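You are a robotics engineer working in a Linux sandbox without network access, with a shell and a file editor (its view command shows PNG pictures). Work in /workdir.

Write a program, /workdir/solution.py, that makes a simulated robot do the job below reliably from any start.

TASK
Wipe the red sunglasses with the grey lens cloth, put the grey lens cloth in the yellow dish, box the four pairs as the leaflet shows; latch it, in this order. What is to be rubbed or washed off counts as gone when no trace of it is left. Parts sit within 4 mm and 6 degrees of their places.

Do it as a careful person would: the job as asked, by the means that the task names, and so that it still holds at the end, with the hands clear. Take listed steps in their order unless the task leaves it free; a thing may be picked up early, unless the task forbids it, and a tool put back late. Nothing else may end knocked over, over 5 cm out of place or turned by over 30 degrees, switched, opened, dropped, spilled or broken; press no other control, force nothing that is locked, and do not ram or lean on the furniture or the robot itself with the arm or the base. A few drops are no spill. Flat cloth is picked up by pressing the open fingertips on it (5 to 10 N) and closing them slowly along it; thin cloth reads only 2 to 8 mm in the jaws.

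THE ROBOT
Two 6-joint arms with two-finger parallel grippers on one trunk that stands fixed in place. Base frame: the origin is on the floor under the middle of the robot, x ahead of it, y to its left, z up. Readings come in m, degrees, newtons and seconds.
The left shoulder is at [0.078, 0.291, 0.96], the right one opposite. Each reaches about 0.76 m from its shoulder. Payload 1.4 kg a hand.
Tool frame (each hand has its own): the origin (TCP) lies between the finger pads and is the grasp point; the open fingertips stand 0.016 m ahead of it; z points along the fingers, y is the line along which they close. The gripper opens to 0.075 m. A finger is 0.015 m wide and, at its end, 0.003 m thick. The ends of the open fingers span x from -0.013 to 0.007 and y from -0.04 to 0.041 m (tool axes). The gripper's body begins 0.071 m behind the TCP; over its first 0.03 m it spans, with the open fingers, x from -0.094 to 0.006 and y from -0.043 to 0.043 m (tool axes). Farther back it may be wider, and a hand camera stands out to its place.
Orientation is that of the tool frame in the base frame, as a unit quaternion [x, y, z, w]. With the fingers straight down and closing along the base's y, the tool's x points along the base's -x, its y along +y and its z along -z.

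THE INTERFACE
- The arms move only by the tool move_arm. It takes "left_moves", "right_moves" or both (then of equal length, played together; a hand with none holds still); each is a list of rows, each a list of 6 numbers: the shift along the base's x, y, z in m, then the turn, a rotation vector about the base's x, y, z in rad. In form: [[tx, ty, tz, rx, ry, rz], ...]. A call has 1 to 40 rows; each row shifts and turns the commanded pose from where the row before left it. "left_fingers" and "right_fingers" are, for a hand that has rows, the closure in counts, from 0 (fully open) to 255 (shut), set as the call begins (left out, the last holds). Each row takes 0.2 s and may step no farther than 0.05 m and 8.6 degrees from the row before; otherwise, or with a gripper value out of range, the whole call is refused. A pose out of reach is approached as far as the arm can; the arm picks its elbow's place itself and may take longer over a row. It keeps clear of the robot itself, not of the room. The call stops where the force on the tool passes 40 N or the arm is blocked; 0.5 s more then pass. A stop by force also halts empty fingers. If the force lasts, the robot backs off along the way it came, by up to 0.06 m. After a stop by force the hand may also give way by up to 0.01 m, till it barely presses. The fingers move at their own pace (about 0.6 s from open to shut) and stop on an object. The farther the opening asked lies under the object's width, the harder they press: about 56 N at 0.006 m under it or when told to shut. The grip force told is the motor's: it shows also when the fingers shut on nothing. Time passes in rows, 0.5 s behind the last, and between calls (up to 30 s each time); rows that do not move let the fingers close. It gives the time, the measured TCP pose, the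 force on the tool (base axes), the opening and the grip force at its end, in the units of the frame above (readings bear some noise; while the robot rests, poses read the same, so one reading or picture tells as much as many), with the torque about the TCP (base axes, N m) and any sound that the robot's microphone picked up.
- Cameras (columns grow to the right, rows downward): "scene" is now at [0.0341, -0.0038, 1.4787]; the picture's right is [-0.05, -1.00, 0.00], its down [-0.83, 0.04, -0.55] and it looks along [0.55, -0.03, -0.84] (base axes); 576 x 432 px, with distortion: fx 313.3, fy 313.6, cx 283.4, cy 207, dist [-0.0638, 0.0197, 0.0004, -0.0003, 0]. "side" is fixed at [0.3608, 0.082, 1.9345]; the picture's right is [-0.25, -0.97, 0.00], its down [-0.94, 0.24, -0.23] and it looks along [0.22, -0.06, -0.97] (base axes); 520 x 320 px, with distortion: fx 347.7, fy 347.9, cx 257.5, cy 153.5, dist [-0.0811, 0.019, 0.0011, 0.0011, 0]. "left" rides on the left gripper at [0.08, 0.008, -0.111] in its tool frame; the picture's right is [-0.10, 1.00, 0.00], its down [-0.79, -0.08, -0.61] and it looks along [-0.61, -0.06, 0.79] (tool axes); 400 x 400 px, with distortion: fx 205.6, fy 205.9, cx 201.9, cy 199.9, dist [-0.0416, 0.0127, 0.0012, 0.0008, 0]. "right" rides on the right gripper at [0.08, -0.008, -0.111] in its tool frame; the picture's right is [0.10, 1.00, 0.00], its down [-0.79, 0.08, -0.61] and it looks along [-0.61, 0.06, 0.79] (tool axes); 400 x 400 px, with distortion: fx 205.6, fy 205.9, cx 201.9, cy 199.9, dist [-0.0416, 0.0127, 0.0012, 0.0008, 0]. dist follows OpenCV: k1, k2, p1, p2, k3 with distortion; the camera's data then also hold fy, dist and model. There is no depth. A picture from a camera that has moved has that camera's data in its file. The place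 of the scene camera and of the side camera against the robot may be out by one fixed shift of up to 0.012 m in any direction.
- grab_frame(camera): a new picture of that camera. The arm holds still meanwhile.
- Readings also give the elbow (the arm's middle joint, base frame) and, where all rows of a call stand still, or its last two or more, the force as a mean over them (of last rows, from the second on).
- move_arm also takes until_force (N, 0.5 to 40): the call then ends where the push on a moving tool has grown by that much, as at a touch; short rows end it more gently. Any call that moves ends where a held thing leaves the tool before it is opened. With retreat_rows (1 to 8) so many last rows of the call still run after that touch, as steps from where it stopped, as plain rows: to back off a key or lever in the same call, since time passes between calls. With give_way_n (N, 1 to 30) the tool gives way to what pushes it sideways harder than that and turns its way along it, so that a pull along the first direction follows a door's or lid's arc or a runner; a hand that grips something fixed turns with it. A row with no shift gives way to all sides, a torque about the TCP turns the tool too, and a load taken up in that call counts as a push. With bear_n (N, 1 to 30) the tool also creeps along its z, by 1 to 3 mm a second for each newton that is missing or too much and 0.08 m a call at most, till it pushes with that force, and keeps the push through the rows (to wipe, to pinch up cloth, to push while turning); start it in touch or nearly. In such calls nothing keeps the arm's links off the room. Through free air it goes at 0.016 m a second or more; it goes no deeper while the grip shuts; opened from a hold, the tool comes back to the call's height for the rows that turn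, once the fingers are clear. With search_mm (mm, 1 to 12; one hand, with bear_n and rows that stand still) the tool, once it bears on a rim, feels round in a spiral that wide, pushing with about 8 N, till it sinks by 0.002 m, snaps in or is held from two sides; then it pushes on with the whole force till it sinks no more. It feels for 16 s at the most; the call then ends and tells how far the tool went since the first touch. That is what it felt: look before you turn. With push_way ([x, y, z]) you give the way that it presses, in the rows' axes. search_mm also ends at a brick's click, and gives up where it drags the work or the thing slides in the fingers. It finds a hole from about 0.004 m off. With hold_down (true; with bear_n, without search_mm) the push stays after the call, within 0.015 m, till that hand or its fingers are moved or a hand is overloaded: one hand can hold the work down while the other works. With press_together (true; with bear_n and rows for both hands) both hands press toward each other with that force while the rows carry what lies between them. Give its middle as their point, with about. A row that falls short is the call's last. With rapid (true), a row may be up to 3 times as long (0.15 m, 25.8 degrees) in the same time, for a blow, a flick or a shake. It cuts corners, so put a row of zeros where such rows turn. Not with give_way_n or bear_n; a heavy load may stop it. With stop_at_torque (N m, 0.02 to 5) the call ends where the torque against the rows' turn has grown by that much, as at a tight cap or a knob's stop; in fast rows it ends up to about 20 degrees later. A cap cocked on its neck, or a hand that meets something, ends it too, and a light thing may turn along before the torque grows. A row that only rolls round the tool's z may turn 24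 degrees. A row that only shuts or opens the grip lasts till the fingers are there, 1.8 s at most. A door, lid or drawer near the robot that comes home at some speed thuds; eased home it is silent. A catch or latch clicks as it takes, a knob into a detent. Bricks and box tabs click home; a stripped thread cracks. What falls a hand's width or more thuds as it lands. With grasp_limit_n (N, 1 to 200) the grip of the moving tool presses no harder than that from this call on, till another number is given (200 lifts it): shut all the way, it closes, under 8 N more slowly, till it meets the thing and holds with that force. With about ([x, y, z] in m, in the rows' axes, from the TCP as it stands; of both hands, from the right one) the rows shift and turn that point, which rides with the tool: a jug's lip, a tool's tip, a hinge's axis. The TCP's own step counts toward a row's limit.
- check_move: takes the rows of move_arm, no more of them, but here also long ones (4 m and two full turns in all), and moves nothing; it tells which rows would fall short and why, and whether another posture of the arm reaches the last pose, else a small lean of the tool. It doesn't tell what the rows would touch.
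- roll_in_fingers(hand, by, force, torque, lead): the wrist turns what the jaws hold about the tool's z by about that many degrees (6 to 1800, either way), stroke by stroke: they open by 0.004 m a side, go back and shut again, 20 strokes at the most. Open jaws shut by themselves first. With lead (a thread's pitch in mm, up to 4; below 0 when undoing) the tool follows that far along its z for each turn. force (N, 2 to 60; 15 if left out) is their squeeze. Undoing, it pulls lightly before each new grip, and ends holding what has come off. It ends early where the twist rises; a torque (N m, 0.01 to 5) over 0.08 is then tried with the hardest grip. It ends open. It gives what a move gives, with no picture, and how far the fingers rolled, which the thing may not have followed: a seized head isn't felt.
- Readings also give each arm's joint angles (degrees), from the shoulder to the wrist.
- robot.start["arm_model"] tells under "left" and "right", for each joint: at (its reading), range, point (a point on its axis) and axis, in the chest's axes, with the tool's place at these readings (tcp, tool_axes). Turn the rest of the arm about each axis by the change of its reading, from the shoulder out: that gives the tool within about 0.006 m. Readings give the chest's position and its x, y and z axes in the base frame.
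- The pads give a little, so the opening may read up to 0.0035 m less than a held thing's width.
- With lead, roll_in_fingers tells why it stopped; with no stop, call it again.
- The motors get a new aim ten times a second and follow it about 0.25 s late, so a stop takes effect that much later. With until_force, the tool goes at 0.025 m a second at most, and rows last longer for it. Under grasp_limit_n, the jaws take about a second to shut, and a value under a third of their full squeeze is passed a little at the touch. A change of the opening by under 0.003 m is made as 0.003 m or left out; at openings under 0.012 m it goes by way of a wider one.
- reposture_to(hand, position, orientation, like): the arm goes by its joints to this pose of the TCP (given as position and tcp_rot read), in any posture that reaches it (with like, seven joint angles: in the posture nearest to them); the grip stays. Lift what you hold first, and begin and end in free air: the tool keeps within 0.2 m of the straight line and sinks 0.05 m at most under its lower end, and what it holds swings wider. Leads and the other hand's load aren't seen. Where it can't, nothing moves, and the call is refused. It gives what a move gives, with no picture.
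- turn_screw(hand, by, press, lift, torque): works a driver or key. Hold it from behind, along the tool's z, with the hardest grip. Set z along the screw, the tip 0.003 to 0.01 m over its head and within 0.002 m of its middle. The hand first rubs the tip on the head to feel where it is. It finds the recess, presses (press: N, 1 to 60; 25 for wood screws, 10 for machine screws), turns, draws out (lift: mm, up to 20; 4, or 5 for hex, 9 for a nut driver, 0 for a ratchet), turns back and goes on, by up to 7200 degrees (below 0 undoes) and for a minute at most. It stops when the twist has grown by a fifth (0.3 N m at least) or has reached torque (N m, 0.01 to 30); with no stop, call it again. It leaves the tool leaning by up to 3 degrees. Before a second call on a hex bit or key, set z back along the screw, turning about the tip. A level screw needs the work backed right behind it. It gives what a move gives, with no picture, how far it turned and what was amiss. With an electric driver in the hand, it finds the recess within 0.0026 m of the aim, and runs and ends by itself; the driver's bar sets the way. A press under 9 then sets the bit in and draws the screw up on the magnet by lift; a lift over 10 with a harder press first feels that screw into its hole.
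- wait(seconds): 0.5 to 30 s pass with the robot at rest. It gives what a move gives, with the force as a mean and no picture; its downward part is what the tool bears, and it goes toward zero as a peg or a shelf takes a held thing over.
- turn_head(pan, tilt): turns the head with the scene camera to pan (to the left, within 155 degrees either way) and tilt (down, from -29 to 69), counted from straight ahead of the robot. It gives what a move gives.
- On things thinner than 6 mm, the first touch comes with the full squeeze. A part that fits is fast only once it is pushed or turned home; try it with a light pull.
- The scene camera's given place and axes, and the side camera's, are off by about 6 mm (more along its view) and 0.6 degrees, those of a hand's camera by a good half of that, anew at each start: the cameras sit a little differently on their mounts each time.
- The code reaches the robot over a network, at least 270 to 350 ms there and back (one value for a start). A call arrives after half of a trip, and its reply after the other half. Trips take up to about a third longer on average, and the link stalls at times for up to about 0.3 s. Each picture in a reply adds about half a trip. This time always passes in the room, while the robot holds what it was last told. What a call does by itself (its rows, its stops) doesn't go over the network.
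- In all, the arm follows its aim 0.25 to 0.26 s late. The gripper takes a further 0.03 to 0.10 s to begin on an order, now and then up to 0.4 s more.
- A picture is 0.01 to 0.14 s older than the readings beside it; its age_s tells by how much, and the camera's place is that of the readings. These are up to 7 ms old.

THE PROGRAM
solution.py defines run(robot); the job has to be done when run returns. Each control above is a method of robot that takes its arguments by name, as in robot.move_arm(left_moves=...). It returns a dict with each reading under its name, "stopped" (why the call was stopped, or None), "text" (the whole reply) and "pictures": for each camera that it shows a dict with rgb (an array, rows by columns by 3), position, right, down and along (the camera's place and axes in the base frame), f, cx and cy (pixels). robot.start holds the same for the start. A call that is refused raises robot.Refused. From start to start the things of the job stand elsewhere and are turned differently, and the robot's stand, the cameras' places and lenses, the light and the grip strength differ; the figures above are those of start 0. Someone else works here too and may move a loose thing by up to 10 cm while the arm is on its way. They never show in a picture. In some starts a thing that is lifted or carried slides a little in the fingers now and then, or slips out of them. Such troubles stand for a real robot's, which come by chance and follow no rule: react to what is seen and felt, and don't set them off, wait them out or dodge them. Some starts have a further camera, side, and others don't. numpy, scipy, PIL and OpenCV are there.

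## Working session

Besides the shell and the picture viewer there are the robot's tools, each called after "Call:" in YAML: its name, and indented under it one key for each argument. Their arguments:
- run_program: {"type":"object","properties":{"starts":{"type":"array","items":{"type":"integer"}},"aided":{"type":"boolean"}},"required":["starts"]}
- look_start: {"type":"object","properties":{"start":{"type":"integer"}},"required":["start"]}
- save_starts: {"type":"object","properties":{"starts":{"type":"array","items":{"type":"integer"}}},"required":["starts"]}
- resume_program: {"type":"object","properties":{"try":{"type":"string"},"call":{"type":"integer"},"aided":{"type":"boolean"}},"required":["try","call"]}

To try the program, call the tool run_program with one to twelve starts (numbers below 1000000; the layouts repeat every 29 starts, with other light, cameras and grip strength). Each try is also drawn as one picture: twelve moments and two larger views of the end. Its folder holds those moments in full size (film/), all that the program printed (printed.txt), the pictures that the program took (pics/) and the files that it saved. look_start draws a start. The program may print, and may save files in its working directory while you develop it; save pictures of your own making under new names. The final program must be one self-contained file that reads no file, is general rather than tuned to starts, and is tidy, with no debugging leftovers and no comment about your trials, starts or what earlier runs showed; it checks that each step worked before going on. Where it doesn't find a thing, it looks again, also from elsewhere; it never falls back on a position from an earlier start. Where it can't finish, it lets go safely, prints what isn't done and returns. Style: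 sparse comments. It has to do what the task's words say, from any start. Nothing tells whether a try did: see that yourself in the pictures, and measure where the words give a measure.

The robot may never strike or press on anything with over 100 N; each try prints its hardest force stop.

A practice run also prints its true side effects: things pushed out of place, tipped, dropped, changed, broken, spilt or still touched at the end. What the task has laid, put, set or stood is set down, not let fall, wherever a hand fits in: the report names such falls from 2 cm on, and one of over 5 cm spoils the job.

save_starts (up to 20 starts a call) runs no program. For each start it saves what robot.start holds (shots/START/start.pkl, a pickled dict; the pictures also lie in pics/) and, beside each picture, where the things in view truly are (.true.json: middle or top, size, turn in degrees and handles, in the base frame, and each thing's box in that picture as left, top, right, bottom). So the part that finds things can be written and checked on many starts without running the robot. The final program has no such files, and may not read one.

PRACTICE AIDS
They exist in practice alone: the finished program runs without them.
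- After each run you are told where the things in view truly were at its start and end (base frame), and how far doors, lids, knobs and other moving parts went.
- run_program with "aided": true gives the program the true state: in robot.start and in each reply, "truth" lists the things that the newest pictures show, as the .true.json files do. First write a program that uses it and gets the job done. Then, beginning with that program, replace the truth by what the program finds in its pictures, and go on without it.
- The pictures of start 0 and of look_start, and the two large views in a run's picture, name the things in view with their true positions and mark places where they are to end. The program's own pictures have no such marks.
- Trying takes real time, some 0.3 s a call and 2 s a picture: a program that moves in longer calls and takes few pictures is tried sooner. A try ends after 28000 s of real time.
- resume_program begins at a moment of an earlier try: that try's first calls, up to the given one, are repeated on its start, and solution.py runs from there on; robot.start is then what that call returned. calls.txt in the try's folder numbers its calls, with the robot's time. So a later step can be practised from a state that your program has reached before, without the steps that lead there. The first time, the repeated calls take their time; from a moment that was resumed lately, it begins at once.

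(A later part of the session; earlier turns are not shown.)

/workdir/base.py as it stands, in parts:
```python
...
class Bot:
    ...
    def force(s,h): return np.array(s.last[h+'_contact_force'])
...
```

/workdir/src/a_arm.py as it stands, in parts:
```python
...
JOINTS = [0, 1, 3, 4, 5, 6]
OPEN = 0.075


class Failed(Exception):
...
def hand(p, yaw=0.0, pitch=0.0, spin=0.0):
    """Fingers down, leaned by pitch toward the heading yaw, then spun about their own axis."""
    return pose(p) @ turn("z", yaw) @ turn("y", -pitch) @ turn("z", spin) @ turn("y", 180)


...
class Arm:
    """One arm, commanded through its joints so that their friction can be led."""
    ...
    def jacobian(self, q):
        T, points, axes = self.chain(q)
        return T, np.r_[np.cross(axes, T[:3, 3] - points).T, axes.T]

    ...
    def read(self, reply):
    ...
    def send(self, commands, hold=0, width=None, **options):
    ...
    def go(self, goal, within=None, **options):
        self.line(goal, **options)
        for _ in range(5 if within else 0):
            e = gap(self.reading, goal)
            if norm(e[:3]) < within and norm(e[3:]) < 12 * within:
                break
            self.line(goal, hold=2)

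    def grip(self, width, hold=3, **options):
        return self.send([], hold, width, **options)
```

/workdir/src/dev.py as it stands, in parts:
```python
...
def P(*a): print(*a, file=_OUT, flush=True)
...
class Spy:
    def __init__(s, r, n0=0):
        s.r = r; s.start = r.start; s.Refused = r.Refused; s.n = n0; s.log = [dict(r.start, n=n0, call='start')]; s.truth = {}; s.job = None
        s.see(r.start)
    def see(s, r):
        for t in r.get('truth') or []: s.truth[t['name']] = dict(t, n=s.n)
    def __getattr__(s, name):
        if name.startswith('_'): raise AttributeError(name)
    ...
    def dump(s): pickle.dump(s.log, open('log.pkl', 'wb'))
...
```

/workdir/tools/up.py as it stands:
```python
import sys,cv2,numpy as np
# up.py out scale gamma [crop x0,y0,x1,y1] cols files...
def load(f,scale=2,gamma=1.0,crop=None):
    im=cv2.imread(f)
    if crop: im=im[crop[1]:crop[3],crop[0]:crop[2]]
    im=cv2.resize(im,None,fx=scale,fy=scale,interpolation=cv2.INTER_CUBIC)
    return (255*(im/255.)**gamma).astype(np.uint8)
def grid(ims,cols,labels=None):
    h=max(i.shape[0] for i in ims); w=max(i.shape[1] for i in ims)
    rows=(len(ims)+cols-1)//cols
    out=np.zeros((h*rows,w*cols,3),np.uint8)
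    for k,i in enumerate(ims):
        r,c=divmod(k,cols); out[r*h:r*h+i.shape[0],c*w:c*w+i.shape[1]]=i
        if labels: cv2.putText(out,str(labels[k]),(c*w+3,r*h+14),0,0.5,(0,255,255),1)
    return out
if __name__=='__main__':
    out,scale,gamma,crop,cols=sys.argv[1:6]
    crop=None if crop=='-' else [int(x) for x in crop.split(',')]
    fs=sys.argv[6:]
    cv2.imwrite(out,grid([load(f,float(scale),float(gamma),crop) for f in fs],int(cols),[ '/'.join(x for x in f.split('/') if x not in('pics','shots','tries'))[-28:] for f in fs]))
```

Call:
run_program:
  starts: [13,11]
  aided: true

```text
start 13: the program ran to its end; ended at 159 s after 93 calls; force stops 0; side effects: none; picture: runs/012_start13/film.png
truly, at the start (base frame, m): red sunglasses middle [0.426, 0.195, 0.776], turned -90.0 degrees; dish top [0.686, 0.219, 0.754], turned -90.0 degrees; green sunglasses middle [0.426, -0.195, 0.776], turned -90.0 degrees; orange sunglasses middle [0.423, 0.365, 0.775], turned -90.0 degrees; white sunglasses middle [0.426, -0.37, 0.776], turned -90.0 degrees; red sunglasses right temple middle [0.515, 0.27, 0.775], turned to 0.0 degrees (shut 88.0, open 0.0); orange sunglasses left temple middle [0.51, 0.301, 0.776], turned to 0.0 degrees (shut 84.0, open 0.0); red sunglasses left temple middle [0.515, 0.12, 0.775], turned to 0.0 degrees (shut 84.0, open 0.0); sunglasses box middle [0.487, 0.0, 0.769], turned -90.0 degrees; padded display board middle [0.487, 0.0, 0.751], turned -90.0 degrees; green sunglasses right temple middle [0.515, -0.12, 0.776], turned to 0.0 degrees (shut 88.0, open 0.0); orange sunglasses right temple middle [0.51, 0.429, 0.776], turned to 0.0 degrees (shut 88.0, open 0.0); brass clasp middle [0.63, 0.0, 0.991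], turned to 90.0 degrees (shut 0.0, open 90.0); sunglasses box lid middle [0.623, 0.0, 0.877], turned to 100.0 degrees (shut 0.0, open 100.0); green sunglasses left temple middle [0.515, -0.27, 0.776], turned to 0.0 degrees (shut 84.0, open 0.0); white sunglasses right temple middle [0.515, -0.295, 0.775], turned to 0.0 degrees (shut 88.0, open 0.0)
truly, at the end (base frame, m): red sunglasses middle [0.426, 0.195, 0.776], turned -90.0 degrees; dish top [0.686, 0.219, 0.754], turned -90.0 degrees; green sunglasses middle [0.426, -0.195, 0.776], turned -90.0 degrees; orange sunglasses middle [0.423, 0.365, 0.775], turned -90.0 degrees; white sunglasses middle [0.426, -0.37, 0.776], turned -90.0 degrees; orange sunglasses right temple middle [0.51, 0.429, 0.776], turned to 0.0 degrees (shut 88.0, open 0.0); white sunglasses left temple middle [0.515, -0.445, 0.775], turned to 0.0 degrees (shut 84.0, open 0.0); orange sunglasses left temple middle [0.51, 0.301, 0.776], turned to 0.0 degrees (shut 84.0, open 0.0); white sunglasses right temple middle [0.515, -0.295, 0.775], turned to 0.0 degrees (shut 88.0, open 0.0); green sunglasses left temple middle [0.515, -0.27, 0.776], turned to 0.0 degrees (shut 84.0, open 0.0); red sunglasses right temple middle [0.515, 0.27, 0.775], turned to 0.0 degrees (shut 88.0, open 0.0); green sunglasses right temple middle [0.515, -0.12, 0.776], turned to 0.0 degrees (shut 88.0, open 0.0); red sunglasses left temple middle [0.515, 0.12, 0.775], turned to 0.0 degrees (shut 84.0, open 0.0)
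truly, parts that move: red sunglasses right temple turns from 88 (shut) to 0 (open) degrees: 0 at the start, 0 to 0 on the way, 0 at the end; orange sunglasses left temple turns from 84 (shut) to 0 (open) degrees: 0 at the start, 0 to 0 on the way, 0 at the end; red sunglasses left temple turns from 84 (shut) to 0 (open) degrees: 0 at the start, 0 to 0 on the way, 0 at the end; green sunglasses right temple turns from 88 (shut) to 0 (open) degrees: 0 at the start, 0 to 0 on the way, 0 at the end; orange sunglasses right temple turns from 88 (shut) to 0 (open) degrees: 0 at the start, 0 to 0 on the way, 0 at the end; brass clasp turns from 0 (shut) to 90 (open) degrees: 90 at the start, 90 to 90 on the way, 90 at the end; sunglasses box lid turns from 0 (shut) to 100 (open) degrees: 100 at the start, 100 to 100 on the way, 100 at the end; green sunglasses left temple turns from 84 (shut) to 0 (open) degrees: 0 at the start, 0 to 0 on the way, 0 at the end

start 11: the program ran to its end; ended at 159 s after 93 calls; force stops 0; side effects: none; picture: runs/012_start11/film.png
truly, at the start (base frame, m): red sunglasses middle [0.376, 0.195, 0.776], turned -90.0 degrees; dish top [0.636, 0.219, 0.754], turned -90.0 degrees; green sunglasses middle [0.376, -0.195, 0.776], turned -90.0 degrees; orange sunglasses middle [0.373, 0.365, 0.775], turned -90.0 degrees; white sunglasses middle [0.376, -0.37, 0.776], turned -90.0 degrees; sunglasses box middle [0.437, 0.0, 0.769], turned -90.0 degrees; red sunglasses right temple middle [0.465, 0.27, 0.775], turned to 0.0 degrees (shut 88.0, open 0.0); orange sunglasses left temple middle [0.46, 0.301, 0.776], turned to 0.0 degrees (shut 84.0, open 0.0); padded display board middle [0.437, 0.0, 0.751], turned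 -90.0 degrees; green sunglasses right temple middle [0.465, -0.12, 0.776], turned to 0.0 degrees (shut 88.0, open 0.0); red sunglasses left temple middle [0.465, 0.12, 0.775], turned to 0.0 degrees (shut 84.0, open 0.0); brass clasp middle [0.58, 0.0, 0.991], turned to 90.0 degrees (shut 0.0, open 90.0); sunglasses box lid middle [0.573, 0.0, 0.877], turned to 100.0 degrees (shut 0.0, open 100.0); orange sunglasses right temple middle [0.46, 0.429, 0.776], turned to 0.0 degrees (shut 88.0, open 0.0); green sunglasses left temple middle [0.465, -0.27, 0.776], turned to 0.0 degrees (shut 84.0, open 0.0); white sunglasses right temple middle [0.465, -0.295, 0.775], turned to 0.0 degrees (shut 88.0, open 0.0)
truly, at the end (base frame, m): red sunglasses middle [0.376, 0.195, 0.776], turned -90.0 degrees; dish top [0.636, 0.219, 0.754], turned -90.0 degrees; green sunglasses middle [0.376, -0.195, 0.776], turned -90.0 degrees; orange sunglasses middle [0.373, 0.365, 0.775], turned -90.0 degrees; white sunglasses middle [0.376, -0.37, 0.776], turned -90.0 degrees; orange sunglasses right temple middle [0.46, 0.429, 0.776], turned to 0.0 degrees (shut 88.0, open 0.0); white sunglasses left temple middle [0.465, -0.445, 0.775], turned to 0.0 degrees (shut 84.0, open 0.0); orange sunglasses left temple middle [0.46, 0.301, 0.776], turned to 0.0 degrees (shut 84.0, open 0.0); white sunglasses right temple middle [0.465, -0.295, 0.775], turned to 0.0 degrees (shut 88.0, open 0.0); red sunglasses right temple middle [0.465, 0.27, 0.775], turned to 0.0 degrees (shut 88.0, open 0.0); green sunglasses left temple middle [0.465, -0.27, 0.776], turned to 0.0 degrees (shut 84.0, open 0.0); red sunglasses left temple middle [0.465, 0.12, 0.775], turned to 0.0 degrees (shut 84.0, open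 0.0); green sunglasses right temple middle [0.465, -0.12, 0.776], turned to 0.0 degrees (shut 88.0, open 0.0); spray cap middle [0.675, -0.259, 0.848], turned -110.0 degrees
truly, parts that move: red sunglasses right temple turns from 88 (shut) to 0 (open) degrees: 0 at the start, 0 to 0 on the way, 0 at the end; orange sunglasses left temple turns from 84 (shut) to 0 (open) degrees: 0 at the start, 0 to 0 on the way, 0 at the end; green sunglasses right temple turns from 88 (shut) to 0 (open) degrees: 0 at the start, 0 to 0 on the way, 0 at the end; red sunglasses left temple turns from 84 (shut) to 0 (open) degrees: 0 at the start, 0 to 0 on the way, 0 at the end; brass clasp turns from 0 (shut) to 90 (open) degrees: 90 at the start, 90 to 90 on the way, 90 at the end; sunglasses box lid turns from 0 (shut) to 100 (open) degrees: 100 at the start, 100 to 100 on the way, 100 at the end; orange sunglasses right temple turns from 88 (shut) to 0 (open) degrees: 0 at the start, 0 to 0 on the way, 0 at the end; green sunglasses left temple turns from 84 (shut) to 0 (open) degrees: 0 at the start, 0 to 0 on the way, 0 at the end
```

```bash
cd /workdir; for R in $(ls -d runs/* | tail -2); do echo $R; cat $R/out.txt; done; R=$(ls -d runs/*t13 | tail -1); python3 tools/up.py v/a.png 1 0.7 - 4 $R/p*left.png
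```

```text
runs/012_start11
/workdir/runs/012_start11 True
7 left 0 0.2/0.1 0.7/0.2 1.7/0.3
11 left 0 4.1/0.7 1.9/0.2 6.1/1.1
15 left 0 3.8/0.7 4.5/0.7 2.1/0.3
19 left 0 2.8/0.2 2.5/0.3 1.1/0.1
23 left 0 2.6/0.4 2.4/0.3 2.4/0.2
27 left 0 2.2/0.2 0.5/0.2 0.6/0.3
31 left 0 5.7/0.7 3.8/0.5 2.1/0.4
35 left 0 4.3/0.2 4.0/0.5 0.5/0.3
39 left 0 3.2/0.5 1.3/0.2 1.4/0.3
43 left 0 2.4/0.5 2.5/0.3 1.5/0.1
47 left 0 1.4/0.7 4.8/1.0 0.9/0.2
[[-0.3 -1.6 -0.8 -1.3 -0.9 -0.9]
 [ 0.3  1.3  0.5  1.4  0.9  0.9]]
52 right 0 3.7/0.3 3.0/0.5 3.8/0.7
56 right 0 2.0/0.4 1.5/0.2 1.2/0.6
60 right 0 3.2/0.5 2.7/0.3 1.9/0.3
64 right 0 2.7/0.6 1.6/0.5 1.8/0.4
68 right 0 2.5/0.3 1.4/0.3 1.4/0.2
72 right 0 1.1/0.3 1.9/0.1 2.0/0.3
76 right 0 2.9/0.6 0.8/0.2 1.2/0.2
80 right 0 1.2/0.4 3.2/0.6 4.5/0.4
84 right 0 0.8/0.3 0.8/0.4 1.2/0.3
88 right 0 2.2/0.3 1.9/0.3 1.7/0.2
92 right 0 2.1/0.5 1.0/0.2 1.3/0.2
[[-0.4 -1.5 -1.1 -1.1 -1.1 -0.8]
 [ 0.5  1.3  0.7  1.3  1.1  0.8]]
runs/012_start13
/workdir/runs/012_start13 True
7 left 0 3.3/0.8 1.7/0.2 0.8/0.1
11 left 0 2.3/0.4 3.8/0.8 0.7/0.1
15 left 0 4.9/0.9 0.6/0.0 1.0/0.1
19 left 0 2.7/0.5 1.4/0.3 1.2/0.2
23 left 0 2.9/0.6 3.1/0.3 3.2/0.8
27 left 0 5.1/0.8 3.8/0.5 1.5/0.4
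31 left 0 7.1/1.3 1.7/0.5 1.2/0.3
35 left 0 1.3/0.3 3.4/0.5 1.6/0.4
39 left 0 2.6/0.6 0.5/0.2 0.7/0.3
43 left 0 1.0/0.3 0.3/0.1 2.0/0.3
47 left 0 2.3/0.3 3.5/0.6 2.0/0.5
[[-0.3 -1.7 -1.8 -0.8 -1.  -0.8]
 [ 0.3  1.7  1.   1.1  1.1  0.7]]
52 right 0 2.7/0.3 1.4/0.2 0.8/0.3
56 right 0 2.4/0.4 2.6/0.4 1.3/0.2
60 right 0 5.0/0.9 0.9/0.2 1.2/0.2
64 right 0 2.5/0.4 2.0/0.5 1.2/0.4
68 right 0 3.6/0.4 0.5/0.3 0.4/0.1
72 right 0 2.8/0.2 1.5/0.3 1.5/0.4
76 right 0 4.5/0.7 3.7/0.6 1.1/0.3
80 right 0 2.2/0.3 1.4/0.2 3.0/0.5
84 right 0 2.2/0.6 2.5/0.3 1.8/0.3
88 right 0 0.3/0.3 1.3/0.2 1.1/0.4
92 right 0 1.6/0.3 2.2/0.5 2.1/0.3
[[-0.6 -1.8 -1.1 -1.3 -1.1 -1.1]
 [ 0.3  1.5  1.   1.4  1.1  0.8]]
```

View /workdir/v/a.png

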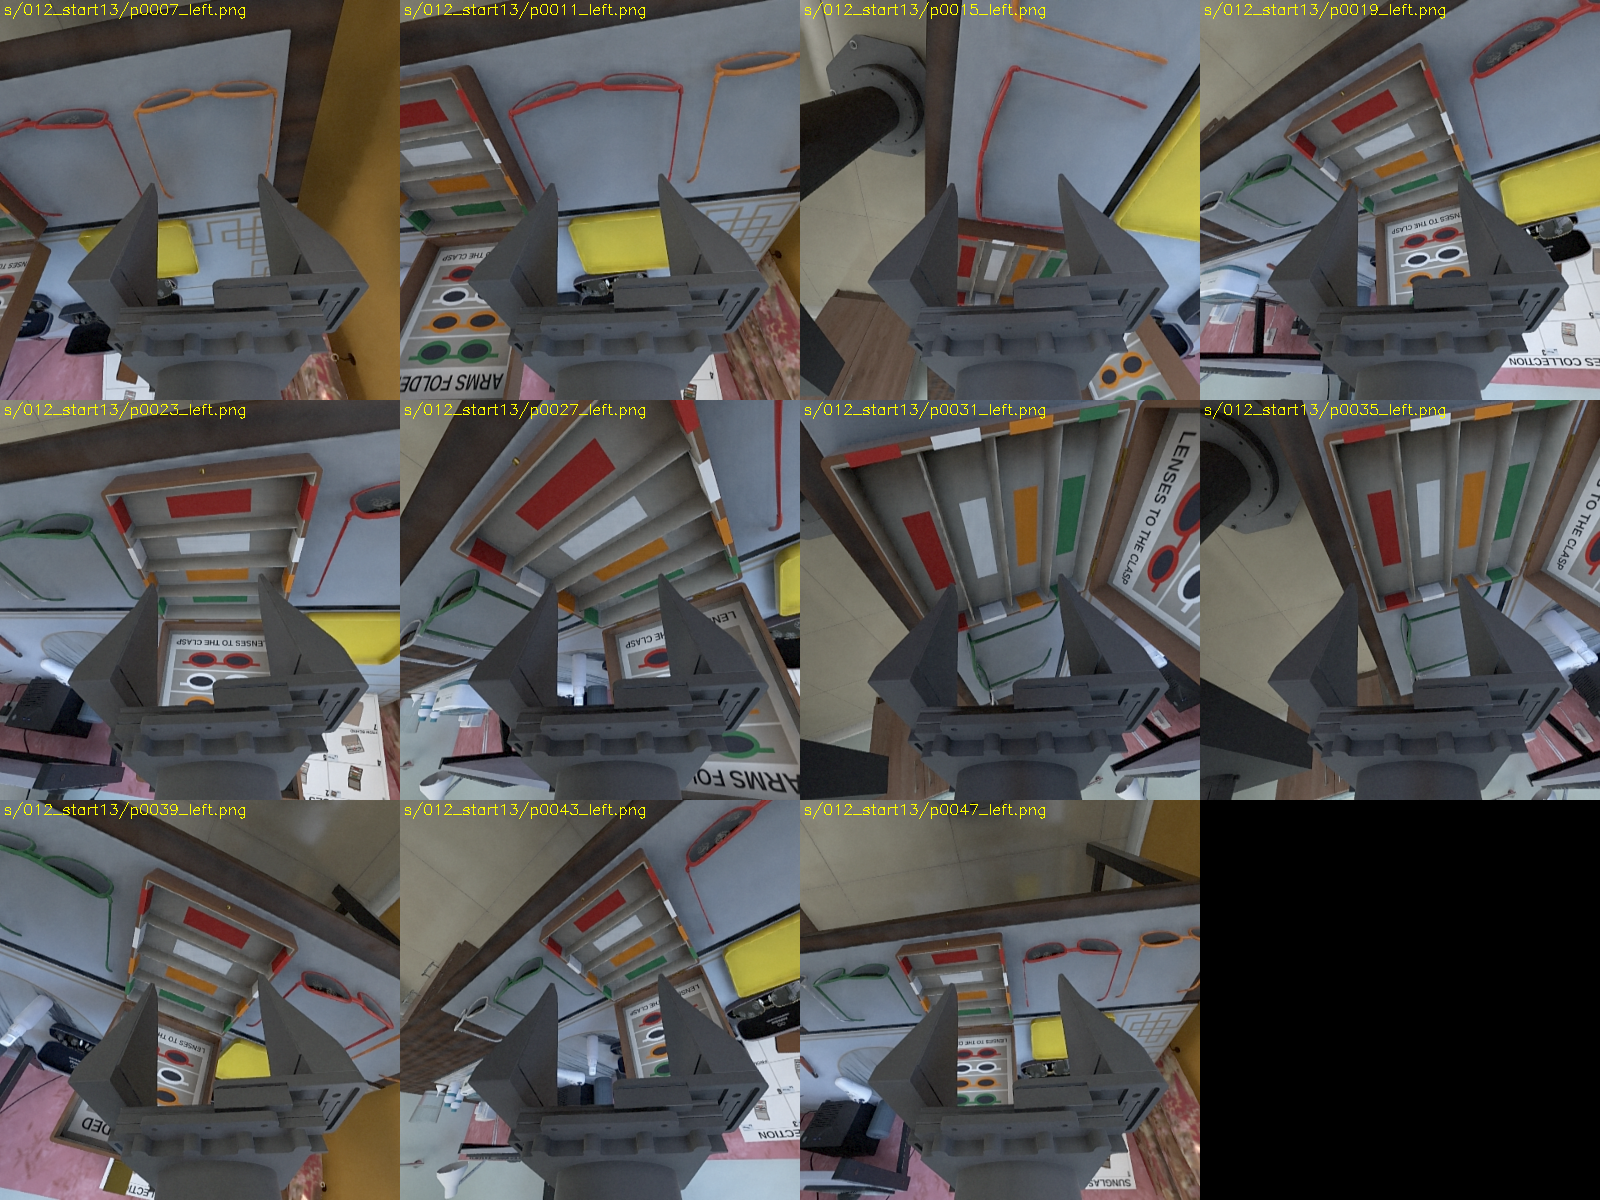

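```bash
cd /workdir; python3 - <<'E'
import re
s=open('src/dev.py').read()
s=s.replace("        s.see(r.start)\n","        s.see(r.start)\n        if 'left_position' not in s.start: s.start = dict(s.start, **s.wait(seconds=0.5))\n        if 'arm_model' not in s.start: s.start = dict(s.start, arm_model=pickle.load(open('/workdir/shots/0/start.pkl', 'rb'))['arm_model'])\n")
open('src/dev.py','w').write(s)
s=open('src/a_arm.py').read()
s=s.replace("OPEN = 0.075\n","OPEN = 0.075\nSTIFFNESS = np.array([80.0, 80.0, 80.0, 10.0, 10.0, 10.0])\n")
s+='''
    def load(self, force):
        """Joint lead that makes the tool push with this force."""
        return self.jacobian(self.q)[1][:3].T @ np.asarray(force, float) / STIFFNESS

    def push(self, force, rows=4, hold=2, **options):
        lead = self.load(force)
        way = np.clip(lead / 0.01, -1, 1)
        goal = self.q + lead + np.abs(way) * np.where(way > 0, self.band[1], self.band[0])
        self.way = np.zeros(6)
        return self.send(np.linspace(self.q_command, goal, rows + 1)[1:], hold, **options)
'''
open('src/a_arm.py','w').write(s)
E
sed -n 26,32p runs/009_start13/calls.txt
cat > exp/map.py <<'E'
def run(robot):
    r=Spy(robot)
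    try:
        L,R=Arm(r,'left'),Arm(r,'right')
        A=R
        def H(x,y,z):
            d=np.hypot(x-0.06,y+0.3)
            return hand([x,y,z],np.degrees(np.arctan2(y+0.3,x-0.06)),max(30,(d-0.47)*265))
        A.go(H(0.55,-0.2,0.9))
        for x in (0.63,0.67,0.71,0.75):
            row=[]
            for y in np.arange(-0.21,0.04,0.04):
                if x>0.7 and y<-0.2: row.append('   -    '); continue
                try:
                    A.go(H(x,y,0.79),width=0.024)
                    A.go(H(x,y,0.762),speed=0.05)
                except Failed: row.append('   x    '); continue
                A.push([0,0,-5]); p=A.reading[:3,3]; F=A.force
                A.grip(0.013,hold=1);A.grip(0,hold=3)
                row.append('%4.1f/%3.0f'%(A.width*1000,1000*(p[2]-0.75)))
                if abs(y+0.13)<0.01: P('  ',r.n,p,F,A.reading[:3,3],A.force)
                A.go(H(x,y,0.77),width=0.024,learn=False)
            P('%.2f'%x,*row)
        A.go(H(0.55,-0.1,0.9))
    finally: r.dump()
E
cat src/a_arm.py src/dev.py exp/map.py > solution.py
```

```text
26 65.7 s grab_frame
27 73.4 s move_arm
28 73.7 s grab_frame
29 75.9 s move_arm
30 80.3 s move_arm
31 81.7 s move_arm
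32 84.3 s move_arm
```

Call:
resume_program:
  try: "009_start13"
  call: 29
  aided: true

```text
start 13: the program ran to its end; ended at 367 s after 152 calls; force stops 0; side effects: none; picture: runs/013_start13/film.png
truly, at the start (base frame, m): red sunglasses middle [0.426, 0.195, 0.776], turned -90.0 degrees; dish top [0.686, 0.219, 0.754], turned -90.0 degrees; green sunglasses middle [0.426, -0.195, 0.776], turned -90.0 degrees; orange sunglasses middle [0.423, 0.365, 0.775], turned -90.0 degrees; white sunglasses middle [0.426, -0.37, 0.776], turned -90.0 degrees; red sunglasses right temple middle [0.515, 0.27, 0.775], turned to 0.0 degrees (shut 88.0, open 0.0); orange sunglasses left temple middle [0.51, 0.301, 0.776], turned to 0.0 degrees (shut 84.0, open 0.0); red sunglasses left temple middle [0.515, 0.12, 0.775], turned to 0.0 degrees (shut 84.0, open 0.0); sunglasses box middle [0.487, 0.0, 0.769], turned -90.0 degrees; padded display board middle [0.487, 0.0, 0.751], turned -90.0 degrees; green sunglasses right temple middle [0.515, -0.12, 0.776], turned to 0.0 degrees (shut 88.0, open 0.0); orange sunglasses right temple middle [0.51, 0.429, 0.776], turned to 0.0 degrees (shut 88.0, open 0.0); brass clasp middle [0.63, 0.0, 0.991], turned to 90.0 degrees (shut 0.0, open 90.0); sunglasses box lid middle [0.623, 0.0, 0.877], turned to 100.0 degrees (shut 0.0, open 100.0); green sunglasses left temple middle [0.515, -0.27, 0.776], turned to 0.0 degrees (shut 84.0, open 0.0); white sunglasses right temple middle [0.515, -0.295, 0.775], turned to 0.0 degrees (shut 88.0, open 0.0)
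truly, at the end (base frame, m): red sunglasses middle [0.429, -0.727, 0.776], turned -90.0 degrees; dish top [0.686, 0.219, 0.754], turned -90.0 degrees; green sunglasses middle [0.429, -1.117, 0.776], turned -90.0 degrees; orange sunglasses middle [0.427, -0.565, 0.775], turned -90.0 degrees; white sunglasses middle [0.429, -1.292, 0.776], turned -90.0 degrees; spray cap middle [0.725, -0.259, 0.848], turned -110.0 degrees; spray pump middle [0.725, -0.259, 0.799], turned -110.0 degrees; spray bottle middle [0.725, -0.259, 0.791], turned -110.0 degrees; grey sunglasses middle [0.839, -0.175, 0.766], turned -99.0 degrees; blue glasses case middle [0.833, -0.174, 0.76], turned -98.0 degrees; blue glasses case lid middle [0.885, -0.181, 0.798], turned to 100.0 degrees (shut 0.0, open 100.0); yellow dish middle [0.686, 0.219, 0.759], turned -90.0 degrees; silver sunglasses middle [0.819, 0.173, 0.767], turned -78.0 degrees; brown glasses case middle [0.811, 0.171, 0.76], turned -79.0 degrees; black glasses case middle [0.918, -0.001, 0.765], turned -83.0 degrees; black sunglasses middle [0.926, -0.003, 0.77], turned -85.0 degrees
truly, parts that move: red sunglasses right temple turns from 88 (shut) to 0 (open) degrees: 0 at the start, 0 to 0 on the way, 0 at the end; orange sunglasses left temple turns from 84 (shut) to 0 (open) degrees: 0 at the start, 0 to 0 on the way, 0 at the end; red sunglasses left temple turns from 84 (shut) to 0 (open) degrees: 0 at the start, 0 to 0 on the way, 0 at the end; green sunglasses right temple turns from 88 (shut) to 0 (open) degrees: 0 at the start, 0 to 0 on the way, 0 at the end; orange sunglasses right temple turns from 88 (shut) to 0 (open) degrees: 0 at the start, 0 to 0 on the way, 0 at the end; brass clasp turns from 0 (shut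) to 90 (open) degrees: 90 at the start, 90 to 90 on the way, 90 at the end; sunglasses box lid turns from 0 (shut) to 100 (open) degrees: 100 at the start, 100 to 100 on the way, 100 at the end; green sunglasses left temple turns from 84 (shut) to 0 (open) degrees: 0 at the start, 0 to 0 on the way, 0 at the end
```

```bash
cd /workdir; R=$(ls -d runs/* | tail -1); echo $R; cat $R/out.txt | cut -c1-200
```

```text
runs/013_start13
   18 [ 0.6196 -0.124   0.7632] [3.9 1.5 4.5] [ 0.6199 -0.1283  0.7627] [-1.8 -2.2  7.3]
0.63  0.0/ 13  0.0/ 13  0.0/ 13  0.0/ 12  0.0/ 12  0.0/ 11  0.0/ 11
   60 [ 0.6593 -0.1272  0.7624] [1.5 0.2 3.4] [ 0.6593 -0.1289  0.7622] [-2.2 -1.1  5.1]
0.67  2.0/ 12  0.8/ 12  1.0/ 12  1.3/ 11  0.0/ 11  0.0/  9  0.0/ 21
   96 [ 0.6971 -0.1285  0.7594] [3.3 0.4 8.2] [ 0.6976 -0.1307  0.7595] [4.  0.8 6.2]
0.71    -      0.0/ 10  1.1/  9  1.5/ 10  0.0/ 23  0.0/ 39  0.0/ 53
   132 [ 0.7448 -0.1203  0.7838] [6.1 1.4 9.3] [ 0.7437 -0.1203  0.7827] [6.3 2.5 7.3]
0.75    -      0.0/ 31  0.0/ 34  0.0/ 47  0.0/ 56  0.0/ 63    x    
```

```bash
cd /workdir; cat > exp/pick.py <<'E'
def run(robot):
    r=Spy(robot)
    try:
        L,R=Arm(r,'left'),Arm(r,'right')
        A=R
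        def H(x,y,z):
            d=np.hypot(x-0.06,y+0.3)
            return hand([x,y,z],np.degrees(np.arctan2(y+0.3,x-0.06)),max(30,(d-0.485)*245))
        A.go(H(0.55,-0.2,0.9))
        x,y=XY
        A.go(H(x,y,0.79),width=0.024,within=0.002)
        A.go(H(x,y,0.762),speed=0.05)
        A.push([0,0,-5]); p=A.reading[:3,3]; F=A.force
        A.grip(0.013,hold=1);A.grip(0,hold=3)
        P('  ',r.n,p,F,A.reading[:3,3],A.force,A.width)
        A.go(H(x-0.02,y,0.85),speed=0.05); P(A.width)
        A.go(H(0.5,y,0.95),speed=0.08); print('XY',XY,A.width)
    finally: r.dump()
E
(cat src/a_arm.py src/dev.py exp/pick.py; echo "XY=0.66,-0.21") > solution.py
```

```text
(no output)
```

Call:
resume_program:
  try: "009_start13"
  call: 29

```text
start 13: the program ran to its end; ended at 100 s after 10 calls; force stops 0; side effects: none; picture: runs/014_start13/film.png
truly, at the start (base frame, m): red sunglasses middle [0.426, 0.195, 0.776], turned -90.0 degrees; dish top [0.686, 0.219, 0.754], turned -90.0 degrees; green sunglasses middle [0.426, -0.195, 0.776], turned -90.0 degrees; orange sunglasses middle [0.423, 0.365, 0.775], turned -90.0 degrees; white sunglasses middle [0.426, -0.37, 0.776], turned -90.0 degrees; red sunglasses right temple middle [0.515, 0.27, 0.775], turned to 0.0 degrees (shut 88.0, open 0.0); orange sunglasses left temple middle [0.51, 0.301, 0.776], turned to 0.0 degrees (shut 84.0, open 0.0); red sunglasses left temple middle [0.515, 0.12, 0.775], turned to 0.0 degrees (shut 84.0, open 0.0); sunglasses box middle [0.487, 0.0, 0.769], turned -90.0 degrees; padded display board middle [0.487, 0.0, 0.751], turned -90.0 degrees; green sunglasses right temple middle [0.515, -0.12, 0.776], turned to 0.0 degrees (shut 88.0, open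 0.0); orange sunglasses right temple middle [0.51, 0.429, 0.776], turned to 0.0 degrees (shut 88.0, open 0.0); brass clasp middle [0.63, 0.0, 0.991], turned to 90.0 degrees (shut 0.0, open 90.0); sunglasses box lid middle [0.623, 0.0, 0.877], turned to 100.0 degrees (shut 0.0, open 100.0); green sunglasses left temple middle [0.515, -0.27, 0.776], turned to 0.0 degrees (shut 84.0, open 0.0); white sunglasses right temple middle [0.515, -0.295, 0.775], turned to 0.0 degrees (shut 88.0, open 0.0)
truly, at the end (base frame, m): red sunglasses middle [0.429, -0.727, 0.776], turned -90.0 degrees; dish top [0.686, 0.219, 0.754], turned -90.0 degrees; orange sunglasses middle [0.427, -0.565, 0.775], turned -90.0 degrees; spray cap middle [0.725, -0.259, 0.848], turned -110.0 degrees; spray pump middle [0.725, -0.259, 0.799], turned -110.0 degrees; spray bottle middle [0.725, -0.259, 0.791], turned -110.0 degrees; orange sunglasses right temple middle [0.514, -0.501, 0.776], turned to 0.0 degrees (shut 88.0, open 0.0); grey sunglasses middle [0.839, -0.175, 0.766], turned -99.0 degrees; blue glasses case middle [0.833, -0.174, 0.76], turned -98.0 degrees; blue glasses case lid middle [0.885, -0.181, 0.798], turned to 100.0 degrees (shut 0.0, open 100.0)
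truly, parts that move: red sunglasses right temple turns from 88 (shut) to 0 (open) degrees: 0 at the start, 0 to 0 on the way, 0 at the end; orange sunglasses left temple turns from 84 (shut) to 0 (open) degrees: 0 at the start, 0 to 0 on the way, 0 at the end; red sunglasses left temple turns from 84 (shut) to 0 (open) degrees: 0 at the start, 0 to 0 on the way, 0 at the end; green sunglasses right temple turns from 88 (shut) to 0 (open) degrees: 0 at the start, 0 to 0 on the way, 0 at the end; orange sunglasses right temple turns from 88 (shut) to 0 (open) degrees: 0 at the start, 0 to 0 on the way, 0 at the end; brass clasp turns from 0 (shut) to 90 (open) degrees: 90 at the start, 90 to 90 on the way, 90 at the end; sunglasses box lid turns from 0 (shut) to 100 (open) degrees: 100 at the start, 100 to 100 on the way, 100 at the end; green sunglasses left temple turns from 84 (shut) to 0 (open) degrees: 0 at the start, 0 to 0 on the way, 0 at the end
XY (0.66, -0.21) 0.0
```

```bash
cd /workdir; R=$(ls -d runs/* | tail -1); cat $R/out.txt | cut -c1-200; (cat src/a_arm.py src/dev.py exp/pick.py; echo "XY=0.66,-0.09") > solution.py
```

```text
   8 [ 0.6489 -0.2083  0.7631] [8.4 1.8 7.8] [ 0.6485 -0.2122  0.7629] [ 0.4 -0.8  7.3] 0.0
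0.0
```

Call:
resume_program:
  try: "009_start13"
  call: 29

```text
start 13: the program ran to its end; ended at 105 s after 13 calls; force stops 0; side effects: none; picture: runs/015_start13/film.png
truly, at the start (base frame, m): red sunglasses middle [0.426, 0.195, 0.776], turned -90.0 degrees; dish top [0.686, 0.219, 0.754], turned -90.0 degrees; green sunglasses middle [0.426, -0.195, 0.776], turned -90.0 degrees; orange sunglasses middle [0.423, 0.365, 0.775], turned -90.0 degrees; white sunglasses middle [0.426, -0.37, 0.776], turned -90.0 degrees; red sunglasses right temple middle [0.515, 0.27, 0.775], turned to 0.0 degrees (shut 88.0, open 0.0); orange sunglasses left temple middle [0.51, 0.301, 0.776], turned to 0.0 degrees (shut 84.0, open 0.0); red sunglasses left temple middle [0.515, 0.12, 0.775], turned to 0.0 degrees (shut 84.0, open 0.0); sunglasses box middle [0.487, 0.0, 0.769], turned -90.0 degrees; padded display board middle [0.487, 0.0, 0.751], turned -90.0 degrees; green sunglasses right temple middle [0.515, -0.12, 0.776], turned to 0.0 degrees (shut 88.0, open 0.0); orange sunglasses right temple middle [0.51, 0.429, 0.776], turned to 0.0 degrees (shut 88.0, open 0.0); brass clasp middle [0.63, 0.0, 0.991], turned to 90.0 degrees (shut 0.0, open 90.0); sunglasses box lid middle [0.623, 0.0, 0.877], turned to 100.0 degrees (shut 0.0, open 100.0); green sunglasses left temple middle [0.515, -0.27, 0.776], turned to 0.0 degrees (shut 84.0, open 0.0); white sunglasses right temple middle [0.515, -0.295, 0.775], turned to 0.0 degrees (shut 88.0, open 0.0)
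truly, at the end (base frame, m): red sunglasses middle [0.429, -0.727, 0.776], turned -90.0 degrees; dish top [0.686, 0.219, 0.754], turned -90.0 degrees; orange sunglasses middle [0.427, -0.565, 0.775], turned -90.0 degrees; spray cap middle [0.725, -0.259, 0.848], turned -110.0 degrees; spray pump middle [0.725, -0.259, 0.799], turned -110.0 degrees; spray bottle middle [0.725, -0.259, 0.791], turned -110.0 degrees; grey sunglasses middle [0.839, -0.175, 0.766], turned -99.0 degrees; blue glasses case middle [0.833, -0.174, 0.76], turned -98.0 degrees; yellow dish middle [0.686, 0.219, 0.759], turned -90.0 degrees; blue glasses case lid middle [0.885, -0.181, 0.798], turned to 100.0 degrees (shut 0.0, open 100.0)
truly, parts that move: red sunglasses right temple turns from 88 (shut) to 0 (open) degrees: 0 at the start, 0 to 0 on the way, 0 at the end; orange sunglasses left temple turns from 84 (shut) to 0 (open) degrees: 0 at the start, 0 to 0 on the way, 0 at the end; red sunglasses left temple turns from 84 (shut) to 0 (open) degrees: 0 at the start, 0 to 0 on the way, 0 at the end; green sunglasses right temple turns from 88 (shut) to 0 (open) degrees: 0 at the start, 0 to 0 on the way, 0 at the end; orange sunglasses right temple turns from 88 (shut) to 0 (open) degrees: 0 at the start, 0 to 0 on the way, 0 at the end; brass clasp turns from 0 (shut) to 90 (open) degrees: 90 at the start, 90 to 90 on the way, 90 at the end; sunglasses box lid turns from 0 (shut) to 100 (open) degrees: 100 at the start, 100 to 100 on the way, 100 at the end; green sunglasses left temple turns from 84 (shut) to 0 (open) degrees: 0 at the start, 0 to 0 on the way, 0 at the end
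XY (0.66, -0.09) 0.0
```

```bash
cd /workdir; R=$(ls -d runs/* | tail -1); cat $R/out.txt | cut -c1-200
```

```text
   11 [ 0.648  -0.0924  0.763 ] [ 1.  -1.   4.3] [ 0.6482 -0.0962  0.7626] [-0.7 -0.5  6.5] 0.0
0.0
```

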